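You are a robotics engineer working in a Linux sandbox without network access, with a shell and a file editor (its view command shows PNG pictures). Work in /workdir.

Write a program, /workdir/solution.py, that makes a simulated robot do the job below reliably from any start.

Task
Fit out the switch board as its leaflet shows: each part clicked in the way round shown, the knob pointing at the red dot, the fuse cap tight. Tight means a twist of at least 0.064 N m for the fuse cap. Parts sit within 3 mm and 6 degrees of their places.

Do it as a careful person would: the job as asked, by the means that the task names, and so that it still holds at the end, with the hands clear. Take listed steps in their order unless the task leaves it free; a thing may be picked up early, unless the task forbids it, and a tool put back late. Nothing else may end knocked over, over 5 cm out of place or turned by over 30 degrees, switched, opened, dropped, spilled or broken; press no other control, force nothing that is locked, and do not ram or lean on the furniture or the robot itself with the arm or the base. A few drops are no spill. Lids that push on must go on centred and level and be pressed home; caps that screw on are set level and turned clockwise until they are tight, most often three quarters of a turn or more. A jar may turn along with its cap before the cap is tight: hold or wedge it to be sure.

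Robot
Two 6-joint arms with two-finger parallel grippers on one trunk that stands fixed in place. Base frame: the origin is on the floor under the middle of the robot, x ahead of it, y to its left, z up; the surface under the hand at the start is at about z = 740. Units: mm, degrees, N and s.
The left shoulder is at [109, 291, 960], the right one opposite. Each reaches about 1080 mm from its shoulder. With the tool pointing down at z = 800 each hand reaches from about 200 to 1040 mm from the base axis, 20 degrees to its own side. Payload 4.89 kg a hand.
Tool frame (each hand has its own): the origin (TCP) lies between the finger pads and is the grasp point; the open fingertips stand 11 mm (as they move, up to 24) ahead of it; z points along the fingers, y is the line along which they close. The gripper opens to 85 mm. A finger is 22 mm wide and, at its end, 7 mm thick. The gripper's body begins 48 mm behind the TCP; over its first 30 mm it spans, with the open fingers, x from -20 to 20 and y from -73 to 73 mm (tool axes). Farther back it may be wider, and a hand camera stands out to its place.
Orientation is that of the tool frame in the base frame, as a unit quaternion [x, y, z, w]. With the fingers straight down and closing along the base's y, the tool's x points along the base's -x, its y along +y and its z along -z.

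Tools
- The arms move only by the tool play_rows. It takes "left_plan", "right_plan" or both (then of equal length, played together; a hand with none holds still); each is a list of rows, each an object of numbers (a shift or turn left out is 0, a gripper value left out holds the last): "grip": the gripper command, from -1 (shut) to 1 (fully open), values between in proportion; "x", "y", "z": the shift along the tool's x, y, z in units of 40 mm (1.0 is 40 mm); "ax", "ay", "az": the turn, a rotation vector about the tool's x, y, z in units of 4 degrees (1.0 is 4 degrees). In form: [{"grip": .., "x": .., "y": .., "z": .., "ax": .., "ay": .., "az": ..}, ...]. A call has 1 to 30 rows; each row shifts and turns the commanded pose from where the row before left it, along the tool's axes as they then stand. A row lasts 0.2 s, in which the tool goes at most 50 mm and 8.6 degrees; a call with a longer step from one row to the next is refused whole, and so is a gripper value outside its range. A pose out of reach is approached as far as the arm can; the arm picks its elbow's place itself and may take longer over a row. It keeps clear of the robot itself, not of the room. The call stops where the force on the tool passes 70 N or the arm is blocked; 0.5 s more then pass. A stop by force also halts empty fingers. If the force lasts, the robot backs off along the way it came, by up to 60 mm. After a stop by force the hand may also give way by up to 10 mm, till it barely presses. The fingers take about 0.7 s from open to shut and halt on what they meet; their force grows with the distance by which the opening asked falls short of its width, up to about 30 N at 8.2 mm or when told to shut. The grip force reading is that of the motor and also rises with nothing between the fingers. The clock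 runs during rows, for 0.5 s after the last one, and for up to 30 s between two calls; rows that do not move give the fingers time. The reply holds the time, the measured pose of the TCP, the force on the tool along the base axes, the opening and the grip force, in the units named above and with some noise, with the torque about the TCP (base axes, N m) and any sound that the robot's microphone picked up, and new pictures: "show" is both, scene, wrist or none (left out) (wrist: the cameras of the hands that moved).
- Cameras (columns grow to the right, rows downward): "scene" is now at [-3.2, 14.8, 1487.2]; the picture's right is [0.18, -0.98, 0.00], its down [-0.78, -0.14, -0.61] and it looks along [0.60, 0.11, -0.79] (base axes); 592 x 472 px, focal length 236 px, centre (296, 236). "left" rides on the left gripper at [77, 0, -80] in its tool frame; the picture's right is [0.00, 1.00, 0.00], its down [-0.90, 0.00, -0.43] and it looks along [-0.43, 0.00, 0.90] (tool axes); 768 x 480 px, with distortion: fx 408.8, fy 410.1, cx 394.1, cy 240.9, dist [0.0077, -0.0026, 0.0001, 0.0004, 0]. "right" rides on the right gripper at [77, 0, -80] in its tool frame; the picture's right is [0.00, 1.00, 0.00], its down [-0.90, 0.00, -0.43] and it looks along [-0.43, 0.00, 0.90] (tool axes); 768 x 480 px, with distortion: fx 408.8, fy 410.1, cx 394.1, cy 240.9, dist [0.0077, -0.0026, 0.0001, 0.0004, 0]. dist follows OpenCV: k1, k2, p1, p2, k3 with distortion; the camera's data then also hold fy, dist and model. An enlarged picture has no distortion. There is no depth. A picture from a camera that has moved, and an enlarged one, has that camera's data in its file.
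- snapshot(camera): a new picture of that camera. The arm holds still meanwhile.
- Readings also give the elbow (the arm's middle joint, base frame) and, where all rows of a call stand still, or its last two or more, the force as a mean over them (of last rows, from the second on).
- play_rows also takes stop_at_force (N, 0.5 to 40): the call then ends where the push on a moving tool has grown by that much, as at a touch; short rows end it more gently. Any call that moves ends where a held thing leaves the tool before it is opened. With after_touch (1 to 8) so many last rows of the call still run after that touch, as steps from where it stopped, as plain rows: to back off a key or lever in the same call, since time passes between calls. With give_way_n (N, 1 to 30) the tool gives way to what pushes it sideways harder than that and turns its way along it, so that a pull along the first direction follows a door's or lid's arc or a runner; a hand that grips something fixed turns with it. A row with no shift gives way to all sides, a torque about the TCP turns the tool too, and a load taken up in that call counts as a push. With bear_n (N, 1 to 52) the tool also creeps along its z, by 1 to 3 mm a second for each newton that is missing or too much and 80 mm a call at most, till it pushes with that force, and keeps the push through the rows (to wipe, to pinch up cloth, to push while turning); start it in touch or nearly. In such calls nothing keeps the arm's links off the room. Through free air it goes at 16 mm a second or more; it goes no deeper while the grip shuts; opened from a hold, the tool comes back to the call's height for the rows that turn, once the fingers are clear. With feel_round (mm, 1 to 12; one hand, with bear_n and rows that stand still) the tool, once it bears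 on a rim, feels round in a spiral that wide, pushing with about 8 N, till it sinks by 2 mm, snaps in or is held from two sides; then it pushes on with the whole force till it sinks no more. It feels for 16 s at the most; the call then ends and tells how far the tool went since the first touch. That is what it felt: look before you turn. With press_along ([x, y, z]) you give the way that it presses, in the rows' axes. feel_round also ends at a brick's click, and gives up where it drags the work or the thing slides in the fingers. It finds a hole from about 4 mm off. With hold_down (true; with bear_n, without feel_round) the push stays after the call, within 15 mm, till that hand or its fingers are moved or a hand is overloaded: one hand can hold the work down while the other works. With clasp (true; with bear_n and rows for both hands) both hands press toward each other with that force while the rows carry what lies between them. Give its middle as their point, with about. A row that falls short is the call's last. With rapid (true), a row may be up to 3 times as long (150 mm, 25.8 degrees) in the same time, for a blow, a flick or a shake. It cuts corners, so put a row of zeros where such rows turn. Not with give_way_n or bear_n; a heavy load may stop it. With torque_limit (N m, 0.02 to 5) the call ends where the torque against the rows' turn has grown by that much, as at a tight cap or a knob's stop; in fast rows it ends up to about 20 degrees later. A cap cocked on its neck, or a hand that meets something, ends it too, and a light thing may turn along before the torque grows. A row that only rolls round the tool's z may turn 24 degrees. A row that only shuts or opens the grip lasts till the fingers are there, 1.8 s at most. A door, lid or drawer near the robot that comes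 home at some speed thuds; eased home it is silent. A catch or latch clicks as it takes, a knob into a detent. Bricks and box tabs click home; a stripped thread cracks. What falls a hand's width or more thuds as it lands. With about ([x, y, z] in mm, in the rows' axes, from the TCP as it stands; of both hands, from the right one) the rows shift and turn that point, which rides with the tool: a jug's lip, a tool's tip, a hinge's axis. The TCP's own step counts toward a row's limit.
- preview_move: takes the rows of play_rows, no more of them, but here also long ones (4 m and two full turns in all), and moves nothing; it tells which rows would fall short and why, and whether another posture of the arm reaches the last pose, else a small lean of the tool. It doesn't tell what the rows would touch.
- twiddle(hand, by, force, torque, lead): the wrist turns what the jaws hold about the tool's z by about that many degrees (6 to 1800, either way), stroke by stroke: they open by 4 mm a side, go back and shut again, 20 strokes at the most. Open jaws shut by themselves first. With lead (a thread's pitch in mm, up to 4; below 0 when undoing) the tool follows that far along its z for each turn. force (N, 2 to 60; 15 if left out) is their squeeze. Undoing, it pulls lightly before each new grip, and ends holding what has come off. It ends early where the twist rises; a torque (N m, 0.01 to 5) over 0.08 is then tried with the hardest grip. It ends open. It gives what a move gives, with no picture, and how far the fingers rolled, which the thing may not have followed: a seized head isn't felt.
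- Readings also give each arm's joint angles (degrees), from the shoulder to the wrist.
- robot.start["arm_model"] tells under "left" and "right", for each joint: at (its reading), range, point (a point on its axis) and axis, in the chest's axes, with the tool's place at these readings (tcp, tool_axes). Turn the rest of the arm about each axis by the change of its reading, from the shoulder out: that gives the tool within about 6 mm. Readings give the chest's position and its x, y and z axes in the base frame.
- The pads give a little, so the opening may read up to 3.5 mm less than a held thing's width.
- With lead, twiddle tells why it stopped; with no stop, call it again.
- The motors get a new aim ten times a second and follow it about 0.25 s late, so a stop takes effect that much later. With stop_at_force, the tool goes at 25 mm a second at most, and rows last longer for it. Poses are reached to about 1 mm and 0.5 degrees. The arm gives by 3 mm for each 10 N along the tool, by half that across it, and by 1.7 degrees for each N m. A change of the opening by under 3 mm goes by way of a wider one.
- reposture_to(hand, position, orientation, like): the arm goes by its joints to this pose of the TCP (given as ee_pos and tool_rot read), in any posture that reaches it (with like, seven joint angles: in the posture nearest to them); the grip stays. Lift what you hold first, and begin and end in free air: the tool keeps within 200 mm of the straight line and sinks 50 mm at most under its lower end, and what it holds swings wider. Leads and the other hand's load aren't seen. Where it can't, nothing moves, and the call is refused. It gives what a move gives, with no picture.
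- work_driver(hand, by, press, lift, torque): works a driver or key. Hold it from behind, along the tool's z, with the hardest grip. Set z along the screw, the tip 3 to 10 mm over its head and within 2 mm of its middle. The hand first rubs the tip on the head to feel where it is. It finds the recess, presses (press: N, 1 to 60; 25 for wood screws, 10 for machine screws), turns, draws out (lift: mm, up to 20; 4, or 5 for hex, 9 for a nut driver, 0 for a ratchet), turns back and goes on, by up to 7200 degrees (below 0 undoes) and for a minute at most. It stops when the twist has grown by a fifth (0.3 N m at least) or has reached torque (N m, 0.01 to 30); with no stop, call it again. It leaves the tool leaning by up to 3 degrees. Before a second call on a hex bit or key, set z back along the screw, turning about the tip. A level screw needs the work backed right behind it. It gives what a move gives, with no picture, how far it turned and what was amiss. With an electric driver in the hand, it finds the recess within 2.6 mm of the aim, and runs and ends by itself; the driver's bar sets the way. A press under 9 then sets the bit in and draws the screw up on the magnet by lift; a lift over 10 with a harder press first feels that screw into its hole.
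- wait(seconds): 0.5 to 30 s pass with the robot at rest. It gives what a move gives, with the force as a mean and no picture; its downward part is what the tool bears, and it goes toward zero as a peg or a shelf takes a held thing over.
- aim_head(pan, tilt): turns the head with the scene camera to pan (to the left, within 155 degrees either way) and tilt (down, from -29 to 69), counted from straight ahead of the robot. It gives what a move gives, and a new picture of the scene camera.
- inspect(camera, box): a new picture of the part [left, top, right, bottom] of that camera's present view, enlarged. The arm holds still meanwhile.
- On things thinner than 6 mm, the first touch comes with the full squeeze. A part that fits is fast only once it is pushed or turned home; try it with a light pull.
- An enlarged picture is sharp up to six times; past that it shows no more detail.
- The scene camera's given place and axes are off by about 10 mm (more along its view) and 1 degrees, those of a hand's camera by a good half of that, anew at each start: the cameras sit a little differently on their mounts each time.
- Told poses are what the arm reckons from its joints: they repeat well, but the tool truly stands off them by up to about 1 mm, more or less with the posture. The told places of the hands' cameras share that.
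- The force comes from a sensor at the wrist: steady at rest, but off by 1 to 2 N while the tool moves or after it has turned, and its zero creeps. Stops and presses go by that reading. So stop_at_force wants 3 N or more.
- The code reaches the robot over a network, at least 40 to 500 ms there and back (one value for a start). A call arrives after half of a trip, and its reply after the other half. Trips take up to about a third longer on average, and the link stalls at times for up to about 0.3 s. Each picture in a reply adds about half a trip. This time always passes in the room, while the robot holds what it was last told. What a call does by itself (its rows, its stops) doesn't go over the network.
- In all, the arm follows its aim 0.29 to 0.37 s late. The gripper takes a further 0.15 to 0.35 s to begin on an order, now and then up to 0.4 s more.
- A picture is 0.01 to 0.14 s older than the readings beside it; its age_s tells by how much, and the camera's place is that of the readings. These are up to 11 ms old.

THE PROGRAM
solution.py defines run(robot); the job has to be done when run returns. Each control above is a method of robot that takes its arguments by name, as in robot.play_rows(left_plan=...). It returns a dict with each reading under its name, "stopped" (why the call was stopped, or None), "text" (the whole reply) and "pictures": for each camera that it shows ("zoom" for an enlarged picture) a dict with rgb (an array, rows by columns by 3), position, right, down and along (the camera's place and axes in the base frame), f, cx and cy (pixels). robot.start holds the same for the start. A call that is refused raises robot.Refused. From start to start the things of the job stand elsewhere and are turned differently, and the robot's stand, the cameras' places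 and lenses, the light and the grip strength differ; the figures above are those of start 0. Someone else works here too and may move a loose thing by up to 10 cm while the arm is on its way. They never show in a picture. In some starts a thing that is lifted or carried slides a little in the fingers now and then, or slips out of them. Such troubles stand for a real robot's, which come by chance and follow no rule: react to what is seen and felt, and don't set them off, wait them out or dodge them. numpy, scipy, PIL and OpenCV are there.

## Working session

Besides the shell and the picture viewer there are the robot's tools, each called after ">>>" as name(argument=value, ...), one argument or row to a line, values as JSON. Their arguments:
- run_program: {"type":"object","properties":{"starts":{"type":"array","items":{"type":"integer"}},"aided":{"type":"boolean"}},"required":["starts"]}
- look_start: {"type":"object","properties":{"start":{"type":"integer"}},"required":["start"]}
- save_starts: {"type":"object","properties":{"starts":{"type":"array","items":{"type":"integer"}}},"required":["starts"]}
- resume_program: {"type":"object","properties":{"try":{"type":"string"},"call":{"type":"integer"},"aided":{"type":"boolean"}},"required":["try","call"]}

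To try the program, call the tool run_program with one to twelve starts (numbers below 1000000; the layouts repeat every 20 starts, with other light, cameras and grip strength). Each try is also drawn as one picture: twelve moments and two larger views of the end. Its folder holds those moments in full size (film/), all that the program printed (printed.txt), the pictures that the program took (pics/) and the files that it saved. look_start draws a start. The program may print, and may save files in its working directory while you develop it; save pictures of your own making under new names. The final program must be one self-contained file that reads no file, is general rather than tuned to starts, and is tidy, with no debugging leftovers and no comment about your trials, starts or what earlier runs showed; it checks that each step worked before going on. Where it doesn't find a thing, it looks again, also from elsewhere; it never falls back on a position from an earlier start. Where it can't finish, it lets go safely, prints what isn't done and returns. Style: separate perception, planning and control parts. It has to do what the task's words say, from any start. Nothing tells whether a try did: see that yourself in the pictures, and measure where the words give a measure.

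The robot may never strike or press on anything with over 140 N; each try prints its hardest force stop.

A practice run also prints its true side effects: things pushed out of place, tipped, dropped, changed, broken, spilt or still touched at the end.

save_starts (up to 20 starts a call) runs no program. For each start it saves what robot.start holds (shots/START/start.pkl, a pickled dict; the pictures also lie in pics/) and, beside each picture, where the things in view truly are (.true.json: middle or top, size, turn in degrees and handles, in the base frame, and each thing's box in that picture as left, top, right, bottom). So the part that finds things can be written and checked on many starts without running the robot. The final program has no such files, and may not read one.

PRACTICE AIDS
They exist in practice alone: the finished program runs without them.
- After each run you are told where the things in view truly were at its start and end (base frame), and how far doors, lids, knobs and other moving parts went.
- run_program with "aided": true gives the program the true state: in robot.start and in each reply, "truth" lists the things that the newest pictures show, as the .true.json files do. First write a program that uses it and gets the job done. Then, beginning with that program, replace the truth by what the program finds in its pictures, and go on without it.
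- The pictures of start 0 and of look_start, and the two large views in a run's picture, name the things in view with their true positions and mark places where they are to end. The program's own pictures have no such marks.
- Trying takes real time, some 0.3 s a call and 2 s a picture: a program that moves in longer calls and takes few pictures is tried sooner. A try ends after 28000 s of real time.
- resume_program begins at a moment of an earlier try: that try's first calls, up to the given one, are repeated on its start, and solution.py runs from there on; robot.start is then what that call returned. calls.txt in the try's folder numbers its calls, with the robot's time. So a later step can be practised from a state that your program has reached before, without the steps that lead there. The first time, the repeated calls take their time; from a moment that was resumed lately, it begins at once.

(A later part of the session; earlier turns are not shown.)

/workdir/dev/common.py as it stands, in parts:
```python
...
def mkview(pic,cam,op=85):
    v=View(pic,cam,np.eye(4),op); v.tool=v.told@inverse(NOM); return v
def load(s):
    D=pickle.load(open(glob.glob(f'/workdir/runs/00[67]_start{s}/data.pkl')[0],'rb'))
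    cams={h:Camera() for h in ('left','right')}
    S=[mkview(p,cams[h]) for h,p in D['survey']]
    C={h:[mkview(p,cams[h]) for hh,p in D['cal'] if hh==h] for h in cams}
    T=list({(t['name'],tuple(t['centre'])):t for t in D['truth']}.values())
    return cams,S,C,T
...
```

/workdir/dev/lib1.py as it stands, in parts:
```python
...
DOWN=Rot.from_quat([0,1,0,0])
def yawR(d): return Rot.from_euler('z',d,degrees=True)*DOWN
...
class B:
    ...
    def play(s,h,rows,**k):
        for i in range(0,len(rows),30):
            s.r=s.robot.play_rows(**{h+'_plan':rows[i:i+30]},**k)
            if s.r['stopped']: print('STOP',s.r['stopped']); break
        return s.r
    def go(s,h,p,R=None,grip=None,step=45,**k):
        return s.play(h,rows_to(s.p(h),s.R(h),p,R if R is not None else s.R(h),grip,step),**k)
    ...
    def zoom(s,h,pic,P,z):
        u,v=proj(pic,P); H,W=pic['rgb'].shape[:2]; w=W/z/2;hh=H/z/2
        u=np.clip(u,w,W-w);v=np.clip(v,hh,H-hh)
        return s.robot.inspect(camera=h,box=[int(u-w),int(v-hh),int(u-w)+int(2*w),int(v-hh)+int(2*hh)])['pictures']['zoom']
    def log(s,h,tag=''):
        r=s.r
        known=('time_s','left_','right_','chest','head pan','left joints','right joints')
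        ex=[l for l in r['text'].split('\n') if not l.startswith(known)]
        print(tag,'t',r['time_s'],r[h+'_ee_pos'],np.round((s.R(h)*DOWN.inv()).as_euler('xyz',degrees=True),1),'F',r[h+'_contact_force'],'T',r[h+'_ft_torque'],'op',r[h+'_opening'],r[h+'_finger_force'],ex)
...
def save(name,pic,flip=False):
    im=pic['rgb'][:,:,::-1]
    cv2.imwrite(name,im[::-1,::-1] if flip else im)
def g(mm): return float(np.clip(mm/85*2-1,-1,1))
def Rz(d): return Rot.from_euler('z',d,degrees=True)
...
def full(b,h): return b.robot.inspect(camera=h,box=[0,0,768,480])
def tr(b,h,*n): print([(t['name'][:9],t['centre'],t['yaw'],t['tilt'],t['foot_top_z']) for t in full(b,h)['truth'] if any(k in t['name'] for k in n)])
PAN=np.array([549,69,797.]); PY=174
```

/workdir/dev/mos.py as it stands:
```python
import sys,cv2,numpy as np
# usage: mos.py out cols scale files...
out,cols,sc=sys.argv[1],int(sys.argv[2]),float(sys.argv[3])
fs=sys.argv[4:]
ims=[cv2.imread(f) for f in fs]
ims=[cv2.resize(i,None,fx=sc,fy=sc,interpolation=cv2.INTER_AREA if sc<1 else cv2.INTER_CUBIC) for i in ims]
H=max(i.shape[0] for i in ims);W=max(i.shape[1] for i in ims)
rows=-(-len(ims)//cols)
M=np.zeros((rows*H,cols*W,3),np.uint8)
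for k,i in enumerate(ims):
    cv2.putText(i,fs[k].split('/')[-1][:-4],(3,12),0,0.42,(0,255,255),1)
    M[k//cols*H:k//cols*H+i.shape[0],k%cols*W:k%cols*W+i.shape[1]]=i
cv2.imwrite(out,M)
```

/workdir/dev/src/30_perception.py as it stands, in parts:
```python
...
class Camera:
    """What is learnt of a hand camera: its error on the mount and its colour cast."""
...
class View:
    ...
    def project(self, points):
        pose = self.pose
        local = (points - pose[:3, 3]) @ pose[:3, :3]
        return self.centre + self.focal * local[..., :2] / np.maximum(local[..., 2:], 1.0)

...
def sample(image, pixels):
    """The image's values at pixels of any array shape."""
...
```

>>> resume_program(
  try="011_start0",
  call=257,
  aided=true,
)

```text
start 0: the program ran to its end; ended at 425 s after 34 calls; force stops 0; side effects: none; picture: runs/012_start0/film.png
truly, at the start (base frame, mm): mounting panel middle [549.0, 69.0, 768.0], turned 174.0 degrees; white fuse middle [533.0, -225.0, 760.0], turned -90.0 degrees; light switch middle [569.0, 417.0, 762.0], turned -11.0 degrees; light switch middle [540.0, 313.0, 762.0], turned -90.0 degrees; light switch middle [735.0, 386.0, 762.0], turned 146.0 degrees; light switch middle [710.0, 238.0, 762.0], turned 107.0 degrees; fan regulator middle [425.0, 458.0, 760.0], turned 179.0 degrees; fuse holder middle [593.0, 253.0, 763.0], turned -78.0 degrees; indicator lamp middle [402.0, 224.0, 757.0], turned 73.0 degrees; power switch middle [600.0, 309.0, 762.0], turned -15.0 degrees; socket module middle [717.0, 489.0, 756.0], turned -84.0 degrees; blank module middle [383.0, 313.0, 756.0], turned 165.0 degrees; fuse cap middle [530.0, -336.0, 753.0], turned -171.0 degrees; face plate middle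 [706.0, -277.0, 760.0], turned -84.0 degrees; regulator knob middle [428.0, -148.0, 747.0], turned -143.0 degrees; green duster middle [548.0, 604.0, 753.0], its own corners [[502.0, 544.0, 746.0], [515.0, 552.0, 753.0], [489.0, 569.0, 747.0], [545.0, 537.0, 753.0]], 29% lying open
truly, at the end (base frame, mm): mounting panel middle [549.0, 69.0, 768.0], turned 174.0 degrees; white fuse middle [608.0, 98.0, 805.0], turned -85.0 degrees; light switch middle [601.0, 28.0, 793.0], turned 174.0 degrees; light switch middle [579.0, 30.0, 793.0], turned 174.0 degrees; light switch middle [557.0, 33.0, 793.0], turned 174.0 degrees; light switch middle [534.0, 35.0, 793.0], turned 174.0 degrees; fan regulator middle [501.0, 39.0, 795.0], turned 174.0 degrees; fuse holder middle [608.0, 98.0, 794.0], turned 174.0 degrees; indicator lamp middle [586.0, 100.0, 792.0], turned 173.0 degrees; power switch middle [564.0, 102.0, 793.0], turned 174.0 degrees; socket module middle [530.0, 106.0, 791.0], turned 174.0 degrees; blank module middle [496.0, 109.0, 791.0], turned 174.0 degrees; fuse cap middle [531.0, -335.0, 753.0], turned -168.0 degrees; face plate middle [549.0, 69.0, 801.0], turned -6.0 degrees; regulator knob middle [429.0, -148.0, 747.0], turned -143.0 degrees; white parts tray middle [628.0, 340.0, 747.0], turned -90.0 degrees
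shut t 397.3 [533.4, -225.0, 783.4] [ 0.1 -0.2 -6. ] F [0.2, 0.3, 0.2] T [-0.04, 0.03, 0.0] op 6.2 29.0 []
over t 403.3 [608.6, 97.2, 862.2] [ 0.2 -0.3 -6.4] F [0.0, 0.1, 0.0] T [0.0, 0.02, -0.01] op 6.2 28.9 []
[('white fus', [609.0, 97.0, 839.0], -90.0, 0, [823.0, 855.0])]
STOP stopped in row 8 (right hand): the force on the tool changed by as much as was asked; the commanded pose now lies on the row's line, as far along as the tool got
down t 406.2 [608.6, 97.6, 851.3] [ 0.2 -0.2 -6. ] F [-1.0, 0.0, 0.6] T [0.08, -0.09, 0.02] op 6.2 28.2 ["stopped in row 8 (right hand): the force on the tool changed by as much as was asked; the commanded pose now lies on the row's line, as far along as the tool got"]
[('white fus', [609.0, 97.0, 828.0], -90.0, 0, [812.0, 844.0])]
open t 407.7 [608.6, 97.5, 851.4] [ 0.1 -0.2 -6. ] F [-0.7, -0.3, 0.2] T [0.03, -0.11, 0.01] op 16.0 0.0 []
[('white fus', [608.0, 98.0, 805.0], -85.0, 0, [789.0, 821.0])]
STOP stopped in row 16 (right hand): the force on the tool changed by as much as was asked; the commanded pose now lies on the row's line, as far along as the tool got
touch t 414.9 [609.1, 97.6, 844.6] [-0.   0.2 -5.8] F [-0.2, -0.1, 1.5] T [-0.01, -0.04, 0.03] op 0.0 19.9 ["stopped in row 16 (right hand): the force on the tool changed by as much as was asked; the commanded pose now lies on the row's line, as far along as the tool got"]
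step0 t 415.9 [609.1, 97.7, 844.5] [-0.   0.2 -5.8] F [0.0, -0.4, 3.3] T [0.04, 0.0, 0.03] op 0.0 20.2 []
step1 t 416.8 [609.2, 97.7, 844.4] [-0.   0.2 -5.8] F [-0.1, -0.4, 4.8] T [0.0, 0.01, 0.03] op 0.0 20.1 []
step2 t 417.8 [609.4, 97.8, 844.4] [ 0.1  0.2 -5.8] F [-0.7, -0.4, 7.1] T [-0.01, -0.06, 0.03] op 0.0 19.8 []
step3 t 418.7 [609.7, 98.3, 844.5] [ 0.1  0.1 -5.8] F [-0.3, -0.5, 8.9] T [-0.01, 0.0, 0.04] op 0.0 20.7 []
step4 t 419.7 [609.4, 98.6, 844.4] [ 0.1  0.  -5.8] F [-0.1, -0.4, 10.9] T [-0.04, -0.02, 0.0] op 0.0 19.8 []
step5 t 420.8 [609.8, 98.4, 844.4] [-0.1 -0.2 -6. ] F [-1.4, -0.4, 13.0] T [-0.01, -0.03, 0.04] op 0.0 20.4 []
step6 t 421.8 [609.8, 98.8, 844.4] [-0.1 -0.5 -6. ] F [-0.8, -0.3, 14.8] T [-0.03, -0.02, 0.03] op 0.0 20.4 []
[('mounting ', [549.0, 69.0, 768.0], 174.0, 0, [740.0, 797.0]), ('white fus', [608.0, 98.0, 805.0], -85.0, 0, [789.0, 821.0])]
```

```bash
cd /workdir && cat > dev/t7.py <<'E'
exec(open('/workdir/dev/common.py').read())
D=pickle.load(open('runs/011_start0/grip.pkl','rb'))
def rect(v,T,x0,x1,z0,z1,res,ax):
    x,z=np.meshgrid(np.arange(x0,x1,1/res),np.arange(z0,z1,1/res))
    P=x[...,None]*T[:3,ax]+z[...,None]*T[:3,2]+T[:3,3]
    im=np.uint8((sample(v.image,v.project(P))/255)**.6*255)[:,:,::-1].copy()
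    for k in range(-400,401,20):
        cv2.line(im,(int((k-x0)*res),0),(int((k-x0)*res),2000),(0,0,255) if k%100==0 else (0,160,0)); cv2.line(im,(0,int((k-z0)*res)),(2000,int((k-z0)*res)),(0,0,255) if k%100==0 else (0,160,0))
    return im
o=[]
for (pic,p,R),ax in zip(D,(0,1,1)):
    T=np.eye(4);T[:3,:3]=R.as_matrix();T[:3,3]=p
    o.append(rect(mkview(pic,Camera()),T,-120,120,-230,40,2.2,ax))
cv2.imwrite('dev/m.png',np.hstack(o))
E
python3 dev/t7.py; head -5 runs/012_start0/printed.txt | cut -c1-200
```

```text
shut t 397.3 [533.4, -225.0, 783.4] [ 0.1 -0.2 -6. ] F [0.2, 0.3, 0.2] T [-0.04, 0.03, 0.0] op 6.2 29.0 []
over t 403.3 [608.6, 97.2, 862.2] [ 0.2 -0.3 -6.4] F [0.0, 0.1, 0.0] T [0.0, 0.02, -0.01] op 6.2 28.9 []
[('white fus', [609.0, 97.0, 839.0], -90.0, 0, [823.0, 855.0])]
STOP stopped in row 8 (right hand): the force on the tool changed by as much as was asked; the commanded pose now lies on the row's line, as far along as the tool got
down t 406.2 [608.6, 97.6, 851.3] [ 0.2 -0.2 -6. ] F [-1.0, 0.0, 0.6] T [0.08, -0.09, 0.02] op 6.2 28.2 ["stopped in row 8 (right hand): the force on the tool changed by as much as was asked; the comm
```

View /workdir/dev/m.png

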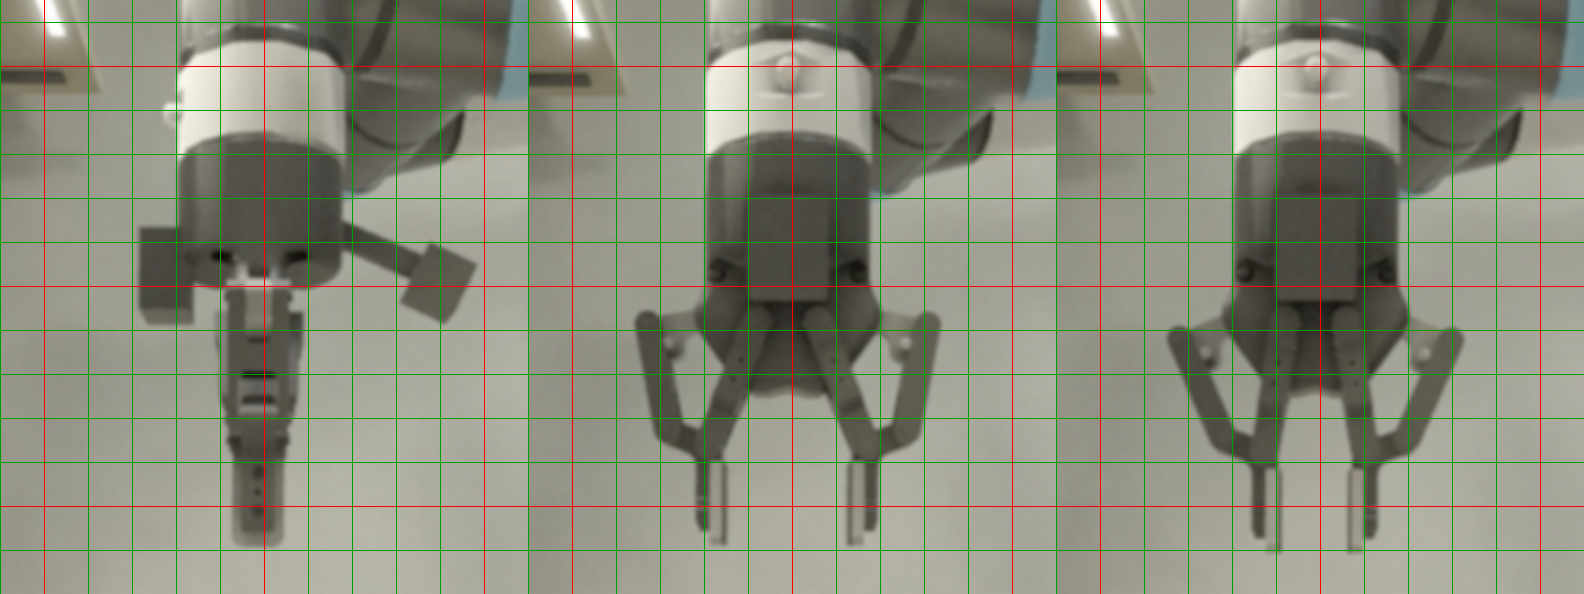

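```bash
cd /workdir
cat dev/lib1.py - > solution.py <<'E'
def zo(b,h,name,P,z=4):
    pic=full(b,h)['pictures']['zoom']; zz=b.zoom(h,pic,P,z); save(name+'.png',zz); pickle.dump((pic,zz,b.p(h),b.R(h),b.r[h+'_opening']),open(name+'.pkl','wb'))
def lg(b,h,k):
    r=b.r; print(k,r[h+'_ee_pos'],round((b.R(h)*DOWN.inv()).as_euler('xyz',degrees=True)[2]),r[h+'_contact_force'],r[h+'_ft_torque'],r[h+'_opening'],[l for l in r['text'].split('\n') if l.startswith(('heard','stop'))])
def run(robot):
    b=B(robot); h='right'
    R=yawR(0); c=[531,-335]; s=(PAN+Rz(PY).apply([-56.25,-35,0]))[:2]+[-.3,.2]
    R=yawR(90)
    b.go(h,[*c,900],R,grip=g(32)); b.go(h,[c[0],c[1]+2,815],R); zo(b,h,'c0',[*c,755]); b.go(h,[c[0],c[1]+2,749.5+24],R,stop_at_force=5); b.play(h,[{'grip':-1}]); b.log(h,'shut')
    b.go(h,[*c,880],R); b.go(h,[*s,880],R); b.go(h,[*s,858],R); b.log(h,'over'); tr(b,h,'fuse cap'); zo(b,h,'c1',[*s,830])
    b.go(h,[450,-80,880],R); b.go(h,[450,-80,790],R); b.go(h,[450,-80,760],R,stop_at_force=4); b.play(h,[{'grip':g(32)}]); b.go(h,[450,-80,820],R)
    c=[t['centre'][:2] for t in full(b,h)['truth'] if t['name']=='fuse cap'][0]
    for R in (yawR(0),yawR(90)):
        b.go(h,[*c,820],R); b.go(h,[*c,745+24],R,step=8); b.play(h,[{'grip':-1}]); b.log(h,'shut')
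        if R.approx_equal(yawR(0)): b.play(h,[{'grip':g(32)}]); b.go(h,[*c,820],R)
    R=yawR(170)
    b.go(h,[*c,880]); b.go(h,[*s,880],R); b.go(h,[*s,858],R); b.log(h,'over'); tr(b,h,'fuse cap'); zo(b,h,'c2',[*s,830])
    b.go(h,[*s,830],R,stop_at_force=5,step=2); b.log(h,'down'); tr(b,h,'fuse')
    b.play(h,[{'z':2/40}]); lg(b,h,'press')
    for k in range(1,17):
        b.play(h,[{'az':2.5,'z':.06/40}]*2); lg(b,h,k*20)
        if abs(b.r[h+'_ft_torque'][2])>.15: break
    tr(b,h,'fuse','panel')
E
```

```text
(no output)
```

>>> resume_program(
  try="012_start0",
  call=288,
  aided=true,
)

```text
start 0: the program ran to its end; ended at 493 s after 52 calls; force stops 0; side effects: sb fuse cap is still touched; picture: runs/013_start0/film.png
truly, at the start (base frame, mm): mounting panel middle [549.0, 69.0, 768.0], turned 174.0 degrees; white fuse middle [533.0, -225.0, 760.0], turned -90.0 degrees; light switch middle [569.0, 417.0, 762.0], turned -11.0 degrees; light switch middle [540.0, 313.0, 762.0], turned -90.0 degrees; light switch middle [735.0, 386.0, 762.0], turned 146.0 degrees; light switch middle [710.0, 238.0, 762.0], turned 107.0 degrees; fan regulator middle [425.0, 458.0, 760.0], turned 179.0 degrees; fuse holder middle [593.0, 253.0, 763.0], turned -78.0 degrees; indicator lamp middle [402.0, 224.0, 757.0], turned 73.0 degrees; power switch middle [600.0, 309.0, 762.0], turned -15.0 degrees; socket module middle [717.0, 489.0, 756.0], turned -84.0 degrees; blank module middle [383.0, 313.0, 756.0], turned 165.0 degrees; fuse cap middle [530.0, -336.0, 753.0], turned -171.0 degrees; face plate middle [706.0, -277.0, 760.0], turned -84.0 degrees; regulator knob middle [428.0, -148.0, 747.0], turned -143.0 degrees; green duster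 middle [548.0, 604.0, 753.0], its own corners [[502.0, 544.0, 746.0], [515.0, 552.0, 753.0], [489.0, 569.0, 747.0], [545.0, 537.0, 753.0]], 29% lying open
truly, at the end (base frame, mm): mounting panel middle [549.0, 69.0, 768.0], turned 174.0 degrees; light switch middle [601.0, 28.0, 793.0], turned 174.0 degrees; light switch middle [579.0, 30.0, 793.0], turned 174.0 degrees; light switch middle [557.0, 33.0, 793.0], turned 174.0 degrees; light switch middle [534.0, 35.0, 793.0], turned 174.0 degrees; fan regulator middle [501.0, 39.0, 795.0], turned 174.0 degrees; fuse holder middle [608.0, 98.0, 794.0], turned 174.0 degrees; indicator lamp middle [586.0, 100.0, 792.0], turned 173.0 degrees; power switch middle [564.0, 102.0, 793.0], turned 174.0 degrees; socket module middle [530.0, 106.0, 791.0], turned 174.0 degrees; blank module middle [496.0, 109.0, 791.0], turned 174.0 degrees; fuse cap middle [609.0, 98.0, 818.0], turned -39.0 degrees; face plate middle [549.0, 69.0, 801.0], turned -6.0 degrees; regulator knob middle [429.0, -148.0, 747.0], turned -143.0 degrees; white parts tray middle [628.0, 340.0, 747.0], turned -90.0 degrees; switch board leaflet middle [890.0, 79.0, 873.0], turned -93.0 degrees
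ommanded pose now lies on the row's line, as far along as the tool got
shut t 455.0 [451.3, -83.2, 768.7] [-0.3  0.1 -0.1] F [1.8, 1.2, -0.2] T [-0.24, 0.12, 0.03] op 18.7 29.3 []
shut t 464.2 [451.4, -82.9, 768.9] [ 0.   0.5 90. ] F [-0.1, 0.2, 0.3] T [0.0, -0.02, 0.01] op 18.3 29.8 []
over t 469.4 [608.4, 98.0, 858.4] [-1.000e-01  1.000e-01  1.701e+02] F [-0.7, -0.3, 0.0] T [0.07, -0.02, -0.02] op 18.3 30.1 []
[('fuse cap', [609.0, 98.0, 838.0], -87.0, 0, [829.0, 848.0])]
STOP stopped in row 12 (right hand): the force on the tool changed by as much as was asked; the commanded pose now lies on the row's line, as far along as the tool got
down t 473.1 [608.5, 98.1, 839.6] [-1.000e-01  1.000e-01  1.701e+02] F [-0.3, -0.2, 0.3] T [-0.02, 0.03, 0.01] op 18.3 29.9 ["stopped in row 12 (right hand): the force on the tool changed by as much as was asked; the commanded pose now lies on the row's line, as far along as the tool got"]
[('fuse hold', [608.0, 98.0, 794.0], 174.0, 1, [775.0, 813.0]), ('fuse cap', [609.0, 98.0, 819.0], -87.0, 0, [810.0, 829.0])]
press [608.5, 98.1, 839.6] 170 [-0.7, -0.7, 3.7] [-0.04, 0.08, 0.0] 18.3 []
20 [608.5, 98.1, 839.5] 150 [-0.6, -0.5, 4.0] [-0.04, 0.1, 0.01] 18.3 []
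40 [608.4, 98.0, 839.3] 130 [-0.7, -0.3, 4.0] [-0.04, 0.06, 0.04] 18.3 []
60 [608.4, 98.0, 839.2] 110 [-0.7, -0.4, 4.0] [-0.08, 0.07, 0.03] 18.3 []
80 [608.4, 98.0, 839.1] 90 [-0.7, -0.8, 3.5] [-0.11, 0.01, 0.04] 18.3 []
100 [608.4, 98.3, 838.6] 70 [-2.9, -1.2, 4.4] [-0.16, 0.06, 0.02] 18.3 []
120 [608.4, 98.3, 838.5] 50 [-0.4, -0.3, 3.5] [-0.16, -0.01, 0.05] 18.3 []
140 [608.4, 98.3, 838.4] 30 [1.0, -0.2, 3.2] [-0.2, 0.15, 0.05] 18.3 []
160 [608.3, 98.3, 838.3] 10 [0.5, 0.3, 3.6] [-0.31, 0.07, 0.06] 18.3 []
180 [608.3, 98.3, 838.1] -10 [1.1, 0.2, 5.6] [-0.37, 0.19, 0.05] 18.3 []
200 [608.5, 98.1, 838.2] -30 [1.3, 0.0, 5.4] [-0.37, 0.2, 0.07] 18.3 []
220 [608.5, 98.1, 838.1] -50 [1.5, 0.2, 5.2] [-0.42, 0.2, 0.07] 18.3 []
240 [608.5, 98.1, 838.0] -70 [1.7, 0.9, 5.6] [-0.55, 0.2, 0.09] 18.3 []
260 [608.5, 98.0, 837.8] -90 [1.6, 0.8, 5.2] [-0.55, 0.14, 0.09] 18.3 []
280 [608.5, 98.0, 837.7] -110 [2.2, 1.0, 4.8] [-0.6, 0.22, 0.12] 18.3 []
300 [608.2, 98.3, 837.4] -130 [-0.1, -0.1, 5.8] [-0.61, 0.29, 0.1] 18.3 []
320 [608.3, 98.0, 837.4] -143 [0.0, 2.8, 5.0] [-0.62, 0.22, 0.09] 18.3 []
[('mounting ', [549.0, 69.0, 768.0], 174.0, 0, [740.0, 797.0]), ('fuse hold', [608.0, 98.0, 794.0], 174.0, 0, [775.0, 813.0]), ('fuse cap', [609.0, 98.0, 818.0], -39.0, 0, [808.0, 827.0])]
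```

```bash
cd /workdir && head -12 runs/013_start0/printed.txt | cut -c1-200; tail -25 runs/013_start0/calls.txt | tr '\n' ';'
```

```text
shut t 433.1 [530.9, -332.8, 773.5] [ 0.1  0.2 89.8] F [0.2, 0.0, 0.0] T [0.02, 0.03, 0.03] op 18.3 30.3 []
over t 439.9 [607.2, 98.9, 857.8] [ 0.1  0.1 89.8] F [0.6, 0.5, -0.5] T [-0.07, 0.08, -0.01] op 18.3 29.8 []
[('fuse cap', [607.0, 96.0, 837.0], -168.0, 0, [828.0, 846.0])]
STOP stopped in row 1 (right hand): the force on the tool changed by as much as was asked; the commanded pose now lies on the row's line, as far along as the tool got
shut t 455.0 [451.3, -83.2, 768.7] [-0.3  0.1 -0.1] F [1.8, 1.2, -0.2] T [-0.24, 0.12, 0.03] op 18.7 29.3 []
shut t 464.2 [451.4, -82.9, 768.9] [ 0.   0.5 90. ] F [-0.1, 0.2, 0.3] T [0.0, -0.02, 0.01] op 18.3 29.8 []
over t 469.4 [608.4, 98.0, 858.4] [-1.000e-01  1.000e-01  1.701e+02] F [-0.7, -0.3, 0.0] T [0.07, -0.02, -0.02] op 18.3 30.1 []
[('fuse cap', [609.0, 98.0, 838.0], -87.0, 0, [829.0, 848.0])]
STOP stopped in row 12 (right hand): the force on the tool changed by as much as was asked; the commanded pose now lies on the row's line, as far along as the tool got
down t 473.1 [608.5, 98.1, 839.6] [-1.000e-01  1.000e-01  1.701e+02] F [-0.3, -0.2, 0.3] T [-0.02, 0.03, 0.01] op 18.3 29.9 ["stopped in row 12 (right hand): the force on the tool changed by as much a
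[('fuse hold', [608.0, 98.0, 794.0], 174.0, 1, [775.0, 813.0]), ('fuse cap', [609.0, 98.0, 819.0], -87.0, 0, [810.0, 829.0])]
press [608.5, 98.1, 839.6] 170 [-0.7, -0.7, 3.7] [-0.04, 0.08, 0.0] 18.3 []
316 468.5 s play_rows;317 469.4 s play_rows;318 469.6 s inspect;319 469.7 s inspect;320 469.9 s inspect;321 473.1 s play_rows;322 473.2 s inspect;323 474.2 s play_rows;324 475.4 s play_rows;325 476.6 s play_rows;326 477.7 s play_rows;327 478.9 s play_rows;328 480.0 s play_rows;329 481.2 s play_rows;330 482.4 s play_rows;331 483.6 s play_rows;332 484.7 s play_rows;333 485.9 s play_rows;334 487.0 s play_rows;335 488.2 s play_rows;336 489.3 s play_rows;337 490.5 s play_rows;338 491.6 s play_rows;339 492.8 s play_rows;340 492.9 s inspect;
```

```bash
cd /workdir
cat >> dev/lib1.py <<'E'
def zo(b,h,name,P,z=4):
    pic=full(b,h)['pictures']['zoom']; zz=b.zoom(h,pic,P,z); save(name+'.png',zz); pickle.dump((pic,zz,b.p(h),b.R(h),b.r[h+'_opening']),open(name+'.pkl','wb'))
def lg(b,h,k):
    r=b.r; print(k,r[h+'_ee_pos'],round((b.R(h)*DOWN.inv()).as_euler('xyz',degrees=True)[2]),r[h+'_contact_force'],r[h+'_ft_torque'][2],r[h+'_opening'],[l[:60] for l in r['text'].split('\n') if l.startswith(('heard','stop'))])
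E
cat dev/lib1.py - > solution.py <<'E'
def run(robot):
    b=B(robot); h='right'
    b.r=robot.twiddle(hand=h,by=720,force=20,torque=0.12,lead=2.5); b.log(h); print({k:v for k,v in b.r.items() if not k.startswith(('left','right','pict','text','chest','truth'))}); tr(b,h,'cap')
    b.play(h,[{'grip':-1}]); lg(b,h,'shut')
    for k in range(1,15):
        b.play(h,[{'az':.5}]*2); lg(b,h,k*4)
        if k%2==0: print([(t['yaw']) for t in full(b,h)['truth'] if t['name'] in ('fuse cap','mounting panel')])
E
```

```text
(no output)
```

>>> resume_program(
  try="013_start0",
  call=323,
  aided=true,
)

```text
start 0: the program ran to its end; ended at 534 s after 24 calls; force stops 0; side effects: sb lamp is still touched; sb fuse cap is still touched; picture: runs/014_start0/film.png
truly, at the start (base frame, mm): mounting panel middle [549.0, 69.0, 768.0], turned 174.0 degrees; white fuse middle [533.0, -225.0, 760.0], turned -90.0 degrees; light switch middle [569.0, 417.0, 762.0], turned -11.0 degrees; light switch middle [540.0, 313.0, 762.0], turned -90.0 degrees; light switch middle [735.0, 386.0, 762.0], turned 146.0 degrees; light switch middle [710.0, 238.0, 762.0], turned 107.0 degrees; fan regulator middle [425.0, 458.0, 760.0], turned 179.0 degrees; fuse holder middle [593.0, 253.0, 763.0], turned -78.0 degrees; indicator lamp middle [402.0, 224.0, 757.0], turned 73.0 degrees; power switch middle [600.0, 309.0, 762.0], turned -15.0 degrees; socket module middle [717.0, 489.0, 756.0], turned -84.0 degrees; blank module middle [383.0, 313.0, 756.0], turned 165.0 degrees; fuse cap middle [530.0, -336.0, 753.0], turned -171.0 degrees; face plate middle [706.0, -277.0, 760.0], turned -84.0 degrees; regulator knob middle [428.0, -148.0, 747.0], turned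 -143.0 degrees; green duster middle [548.0, 604.0, 753.0], its own corners [[502.0, 544.0, 746.0], [515.0, 552.0, 753.0], [489.0, 569.0, 747.0], [545.0, 537.0, 753.0]], 29% lying open
truly, at the end (base frame, mm): mounting panel middle [549.0, 69.0, 768.0], turned 174.0 degrees; light switch middle [601.0, 28.0, 793.0], turned 174.0 degrees; light switch middle [579.0, 30.0, 793.0], turned 174.0 degrees; light switch middle [557.0, 33.0, 793.0], turned 174.0 degrees; light switch middle [534.0, 35.0, 793.0], turned 174.0 degrees; fan regulator middle [501.0, 39.0, 795.0], turned 174.0 degrees; fuse holder middle [609.0, 98.0, 794.0], turned 174.0 degrees; indicator lamp middle [586.0, 100.0, 792.0], turned 173.0 degrees; power switch middle [564.0, 102.0, 793.0], turned 174.0 degrees; socket module middle [530.0, 106.0, 791.0], turned 174.0 degrees; blank module middle [497.0, 109.0, 791.0], turned 174.0 degrees; fuse cap middle [609.0, 98.0, 817.0], turned 95.0 degrees; face plate middle [549.0, 69.0, 801.0], turned -6.0 degrees; regulator knob middle [429.0, -148.0, 747.0], turned -143.0 degrees; white parts tray middle [628.0, 340.0, 747.0], turned -90.0 degrees; switch board leaflet middle [890.0, 79.0, 873.0], turned -93.0 degrees
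 t 514.5 [608.4, 98.1, 833.2] [ -0.3   0.3 -67.3] F [2.9, 1.8, -1.1] T [-0.46, 0.13, 0.07] op 28.1 0.0 ['fingers rolled: 493.0', 'strokes: 6', 'stopped: the twist at the wrist rose to the torque asked for']
{'stopped': 'the twist at the wrist rose to the torque asked for', 'time_s': 514.5, 'head pan, tilt': [10.1, 52.2], 'fingers rolled': 493.0, 'strokes': 6}
[('fuse cap', [608.0, 98.0, 817.0], 100.0, 0, [808.0, 826.0])]
shut [608.4, 98.1, 833.3] -67 [2.4, 1.8, -1.2] 0.07 18.7 []
4 [608.4, 98.1, 833.3] -71 [3.0, 2.4, -0.9] 0.18 18.7 []
8 [608.4, 98.1, 833.2] -75 [2.9, 2.1, -1.2] 0.2 18.7 []
[174.0, 96.0]
12 [608.6, 98.3, 833.2] -79 [3.7, 2.0, -0.9] 0.14 18.3 []
16 [608.6, 98.5, 833.2] -83 [3.0, 2.0, -0.8] 0.28 18.7 []
[174.0, 96.0]
20 [608.5, 98.5, 833.2] -87 [3.2, 1.8, -1.3] 0.34 18.7 []
24 [608.5, 98.2, 833.2] -91 [3.3, 2.3, -1.3] 0.33 18.3 []
[174.0, 95.0]
28 [608.7, 98.3, 833.2] -95 [2.8, 2.1, -0.7] 0.32 18.7 []
32 [608.7, 98.4, 833.2] -99 [3.1, 2.0, -1.4] 0.34 18.7 []
[174.0, 95.0]
36 [608.7, 98.4, 833.2] -103 [3.9, 2.5, -1.7] 0.29 18.7 []
40 [608.7, 98.4, 833.2] -107 [3.7, 2.3, -1.4] 0.22 18.7 []
[174.0, 96.0]
44 [608.7, 98.4, 833.2] -111 [3.4, 2.3, -1.3] 0.2 18.7 []
48 [608.7, 98.2, 833.2] -115 [6.5, 2.0, -1.1] 0.15 18.3 []
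[174.0, 96.0]
52 [608.6, 98.1, 833.2] -119 [3.7, 2.5, -1.5] 0.27 18.3 []
56 [608.5, 97.9, 833.2] -123 [3.2, 1.9, -1.8] 0.39 18.3 []
[174.0, 95.0]
```

```bash
cd /workdir
cat dev/lib1.py - > solution.py <<'E'
def run(robot):
    b=B(robot); h='right'
    p=b.p(h); b.go(h,[p[0],p[1],880])
    R=yawR(37); c=[429,-148]; s=(PAN+Rz(PY).apply([45,35,0]))[:2]+[0,.2]
    b.go(h,[*c,880],R,grip=g(40)); b.go(h,[*c,805],R); zo(b,h,'k0',[*c,750]); b.go(h,[*c,742+23.7],R,step=6); b.play(h,[{'grip':-1}]); lg(b,h,'shut')
    b.go(h,[*c,880]); R=yawR(-6); b.go(h,[*s,880],R); b.go(h,[*s,850],R); lg(b,h,'over'); tr(b,h,'regulator'); zo(b,h,'k1',[*s,825])
    b.go(h,[*s,830],R,stop_at_force=4,step=2); lg(b,h,'down')
    for k in range(16):
        b.play(h,[{'z':1/40}]); lg(b,h,k)
        if b.r[h+'_contact_force'][2]>22: break
    tr(b,h,'regulator')
    b.play(h,[{'z':-b.r[h+'_contact_force'][2]/2.8/40}]); lg(b,h,'relax')
    for k in range(3): b.play(h,[{'az':1}]); lg(b,h,'turn')
    b.play(h,[{'grip':g(36)}]); b.go(h,[*s,870]); tr(b,h,'regulator');  zo(b,h,'k2',[*s,820])
    b.go(h,[549,69,920],yawR(-6),grip=1); b.play(h,[{}]*3); zo(b,h,'all',PAN,1.5)
E
```

```text
(no output)
```

>>> resume_program(
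  try="014_start0",
  call=324,
  aided=true,
)

```text
start 0: the program ran to its end; ended at 557 s after 44 calls; force stops 0; side effects: none; picture: runs/015_start0/film.png
truly, at the start (base frame, mm): mounting panel middle [549.0, 69.0, 768.0], turned 174.0 degrees; white fuse middle [533.0, -225.0, 760.0], turned -90.0 degrees; light switch middle [569.0, 417.0, 762.0], turned -11.0 degrees; light switch middle [540.0, 313.0, 762.0], turned -90.0 degrees; light switch middle [735.0, 386.0, 762.0], turned 146.0 degrees; light switch middle [710.0, 238.0, 762.0], turned 107.0 degrees; fan regulator middle [425.0, 458.0, 760.0], turned 179.0 degrees; fuse holder middle [593.0, 253.0, 763.0], turned -78.0 degrees; indicator lamp middle [402.0, 224.0, 757.0], turned 73.0 degrees; power switch middle [600.0, 309.0, 762.0], turned -15.0 degrees; socket module middle [717.0, 489.0, 756.0], turned -84.0 degrees; blank module middle [383.0, 313.0, 756.0], turned 165.0 degrees; fuse cap middle [530.0, -336.0, 753.0], turned -171.0 degrees; face plate middle [706.0, -277.0, 760.0], turned -84.0 degrees; regulator knob middle [428.0, -148.0, 747.0], turned -143.0 degrees; green duster middle [548.0, 604.0, 753.0], its own corners [[502.0, 544.0, 746.0], [515.0, 552.0, 753.0], [489.0, 569.0, 747.0], [545.0, 537.0, 753.0]], 29% lying open
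truly, at the end (base frame, mm): mounting panel middle [549.0, 69.0, 768.0], turned 174.0 degrees; light switch middle [602.0, 28.0, 793.0], turned 174.0 degrees; light switch middle [579.0, 30.0, 793.0], turned 174.0 degrees; light switch middle [557.0, 33.0, 793.0], turned 174.0 degrees; light switch middle [534.0, 35.0, 793.0], turned 174.0 degrees; fan regulator middle [501.0, 39.0, 795.0], turned 173.0 degrees; fuse holder middle [609.0, 98.0, 794.0], turned 174.0 degrees; indicator lamp middle [586.0, 100.0, 792.0], turned 173.0 degrees; power switch middle [564.0, 102.0, 793.0], turned 174.0 degrees; socket module middle [530.0, 106.0, 791.0], turned 174.0 degrees; blank module middle [497.0, 109.0, 791.0], turned 174.0 degrees; fuse cap middle [608.0, 98.0, 817.0], turned 100.0 degrees; face plate middle [549.0, 69.0, 801.0], turned -5.0 degrees; regulator knob middle [501.0, 39.0, 815.0], turned 162.0 degrees; green duster middle [548.0, 604.0, 753.0], its own corners [[502.0, 544.0, 746.0], [515.0, 552.0, 753.0], [489.0, 569.0, 747.0], [545.0, 537.0, 753.0]], 29% lying open; white parts tray middle [628.0, 340.0, 747.0], turned -90.0 degrees
shut [428.5, -147.9, 766.1] 37 [1.3, 1.0, -0.9] 0.02 26.9 []
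over [501.4, 39.2, 851.1] -6 [2.1, 1.2, -1.0] 0.04 26.9 []
[('fan regul', [501.0, 39.0, 795.0], 174.0, 0, [775.0, 816.0]), ('regulator', [502.0, 39.0, 832.0], 174.0, 1, [825.0, 840.0])]
STOP stopped in row 7 (right hand): the force on the tool changed by as much as was asked; the commanded pose now lies on the row's line, as far along as the tool got
down [500.9, 39.0, 840.1] -6 [-0.2, 0.1, 0.6] 0.01 26.9 ['stopped in row 7 (right hand): the force on the tool changed']
0 [500.9, 39.0, 840.0] -6 [-0.3, 0.1, 2.4] 0.0 26.9 []
1 [500.8, 38.9, 838.1] -6 [-0.2, 0.5, -0.1] 0.0 26.9 []
2 [500.4, 38.8, 837.0] -6 [-0.2, 0.1, -0.3] 0.02 26.9 []
3 [500.7, 39.0, 835.9] -6 [-0.2, 0.1, 0.3] 0.0 26.9 []
4 [500.5, 39.0, 834.7] -6 [-0.2, 0.4, 0.1] 0.01 26.9 []
5 [500.6, 39.0, 834.7] -6 [-0.4, 0.1, 0.0] 0.0 26.9 []
6 [500.6, 38.9, 833.6] -6 [-0.1, 0.0, 2.0] 0.01 26.9 []
7 [500.3, 38.8, 833.1] -6 [-3.4, -0.5, 3.1] 0.0 26.9 ['heard: snap']
8 [500.4, 38.8, 833.1] -6 [-4.0, -1.4, 5.3] 0.0 26.9 []
9 [500.4, 38.8, 833.0] -6 [-4.4, -1.6, 7.5] -0.01 26.9 []
10 [500.5, 38.8, 833.1] -6 [-4.7, -2.2, 10.2] -0.03 26.9 []
11 [500.5, 38.8, 833.1] -6 [-2.3, -1.4, 11.4] -0.02 26.9 []
12 [500.5, 38.8, 833.1] -6 [-3.0, -1.8, 13.8] -0.01 26.9 []
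13 [500.5, 38.8, 833.1] -6 [-3.4, -2.5, 16.3] 0.0 26.9 []
14 [500.5, 38.8, 833.0] -6 [-4.2, -2.6, 18.4] 0.0 26.9 []
15 [500.8, 38.8, 832.3] -6 [-4.9, -3.1, 18.9] -0.01 26.9 []
[('fan regul', [501.0, 39.0, 795.0], 174.0, 0, [775.0, 816.0]), ('regulator', [501.0, 39.0, 814.0], 174.0, 0, [807.0, 822.0])]
relax [500.8, 38.8, 832.3] -6 [-0.8, -0.1, 2.9] 0.01 26.9 []
turn [500.8, 38.7, 832.3] -10 [-0.2, 0.0, 2.8] 0.03 26.9 ['heard: pop']
turn [500.8, 38.7, 832.3] -14 [-0.4, 0.6, 2.7] 0.02 26.9 ['heard: snap']
turn [500.8, 38.7, 832.3] -18 [-0.1, -0.1, 2.8] 0.06 26.9 []
[('fan regul', [501.0, 39.0, 795.0], 173.0, 0, [775.0, 816.0]), ('regulator', [501.0, 39.0, 815.0], 162.0, 0, [807.0, 822.0])]
```

```bash
cd /workdir && python3 dev/mos.py dev/m.png 4 0.52 runs/012_start0/f[012].png runs/013_start0/c[02].png runs/015_start0/k[012].png runs/015_start0/all.png $(ls runs/011_start0/pics/*zoom.png | sed -n '4p;5p;7p')
```

```text
(no output)
```

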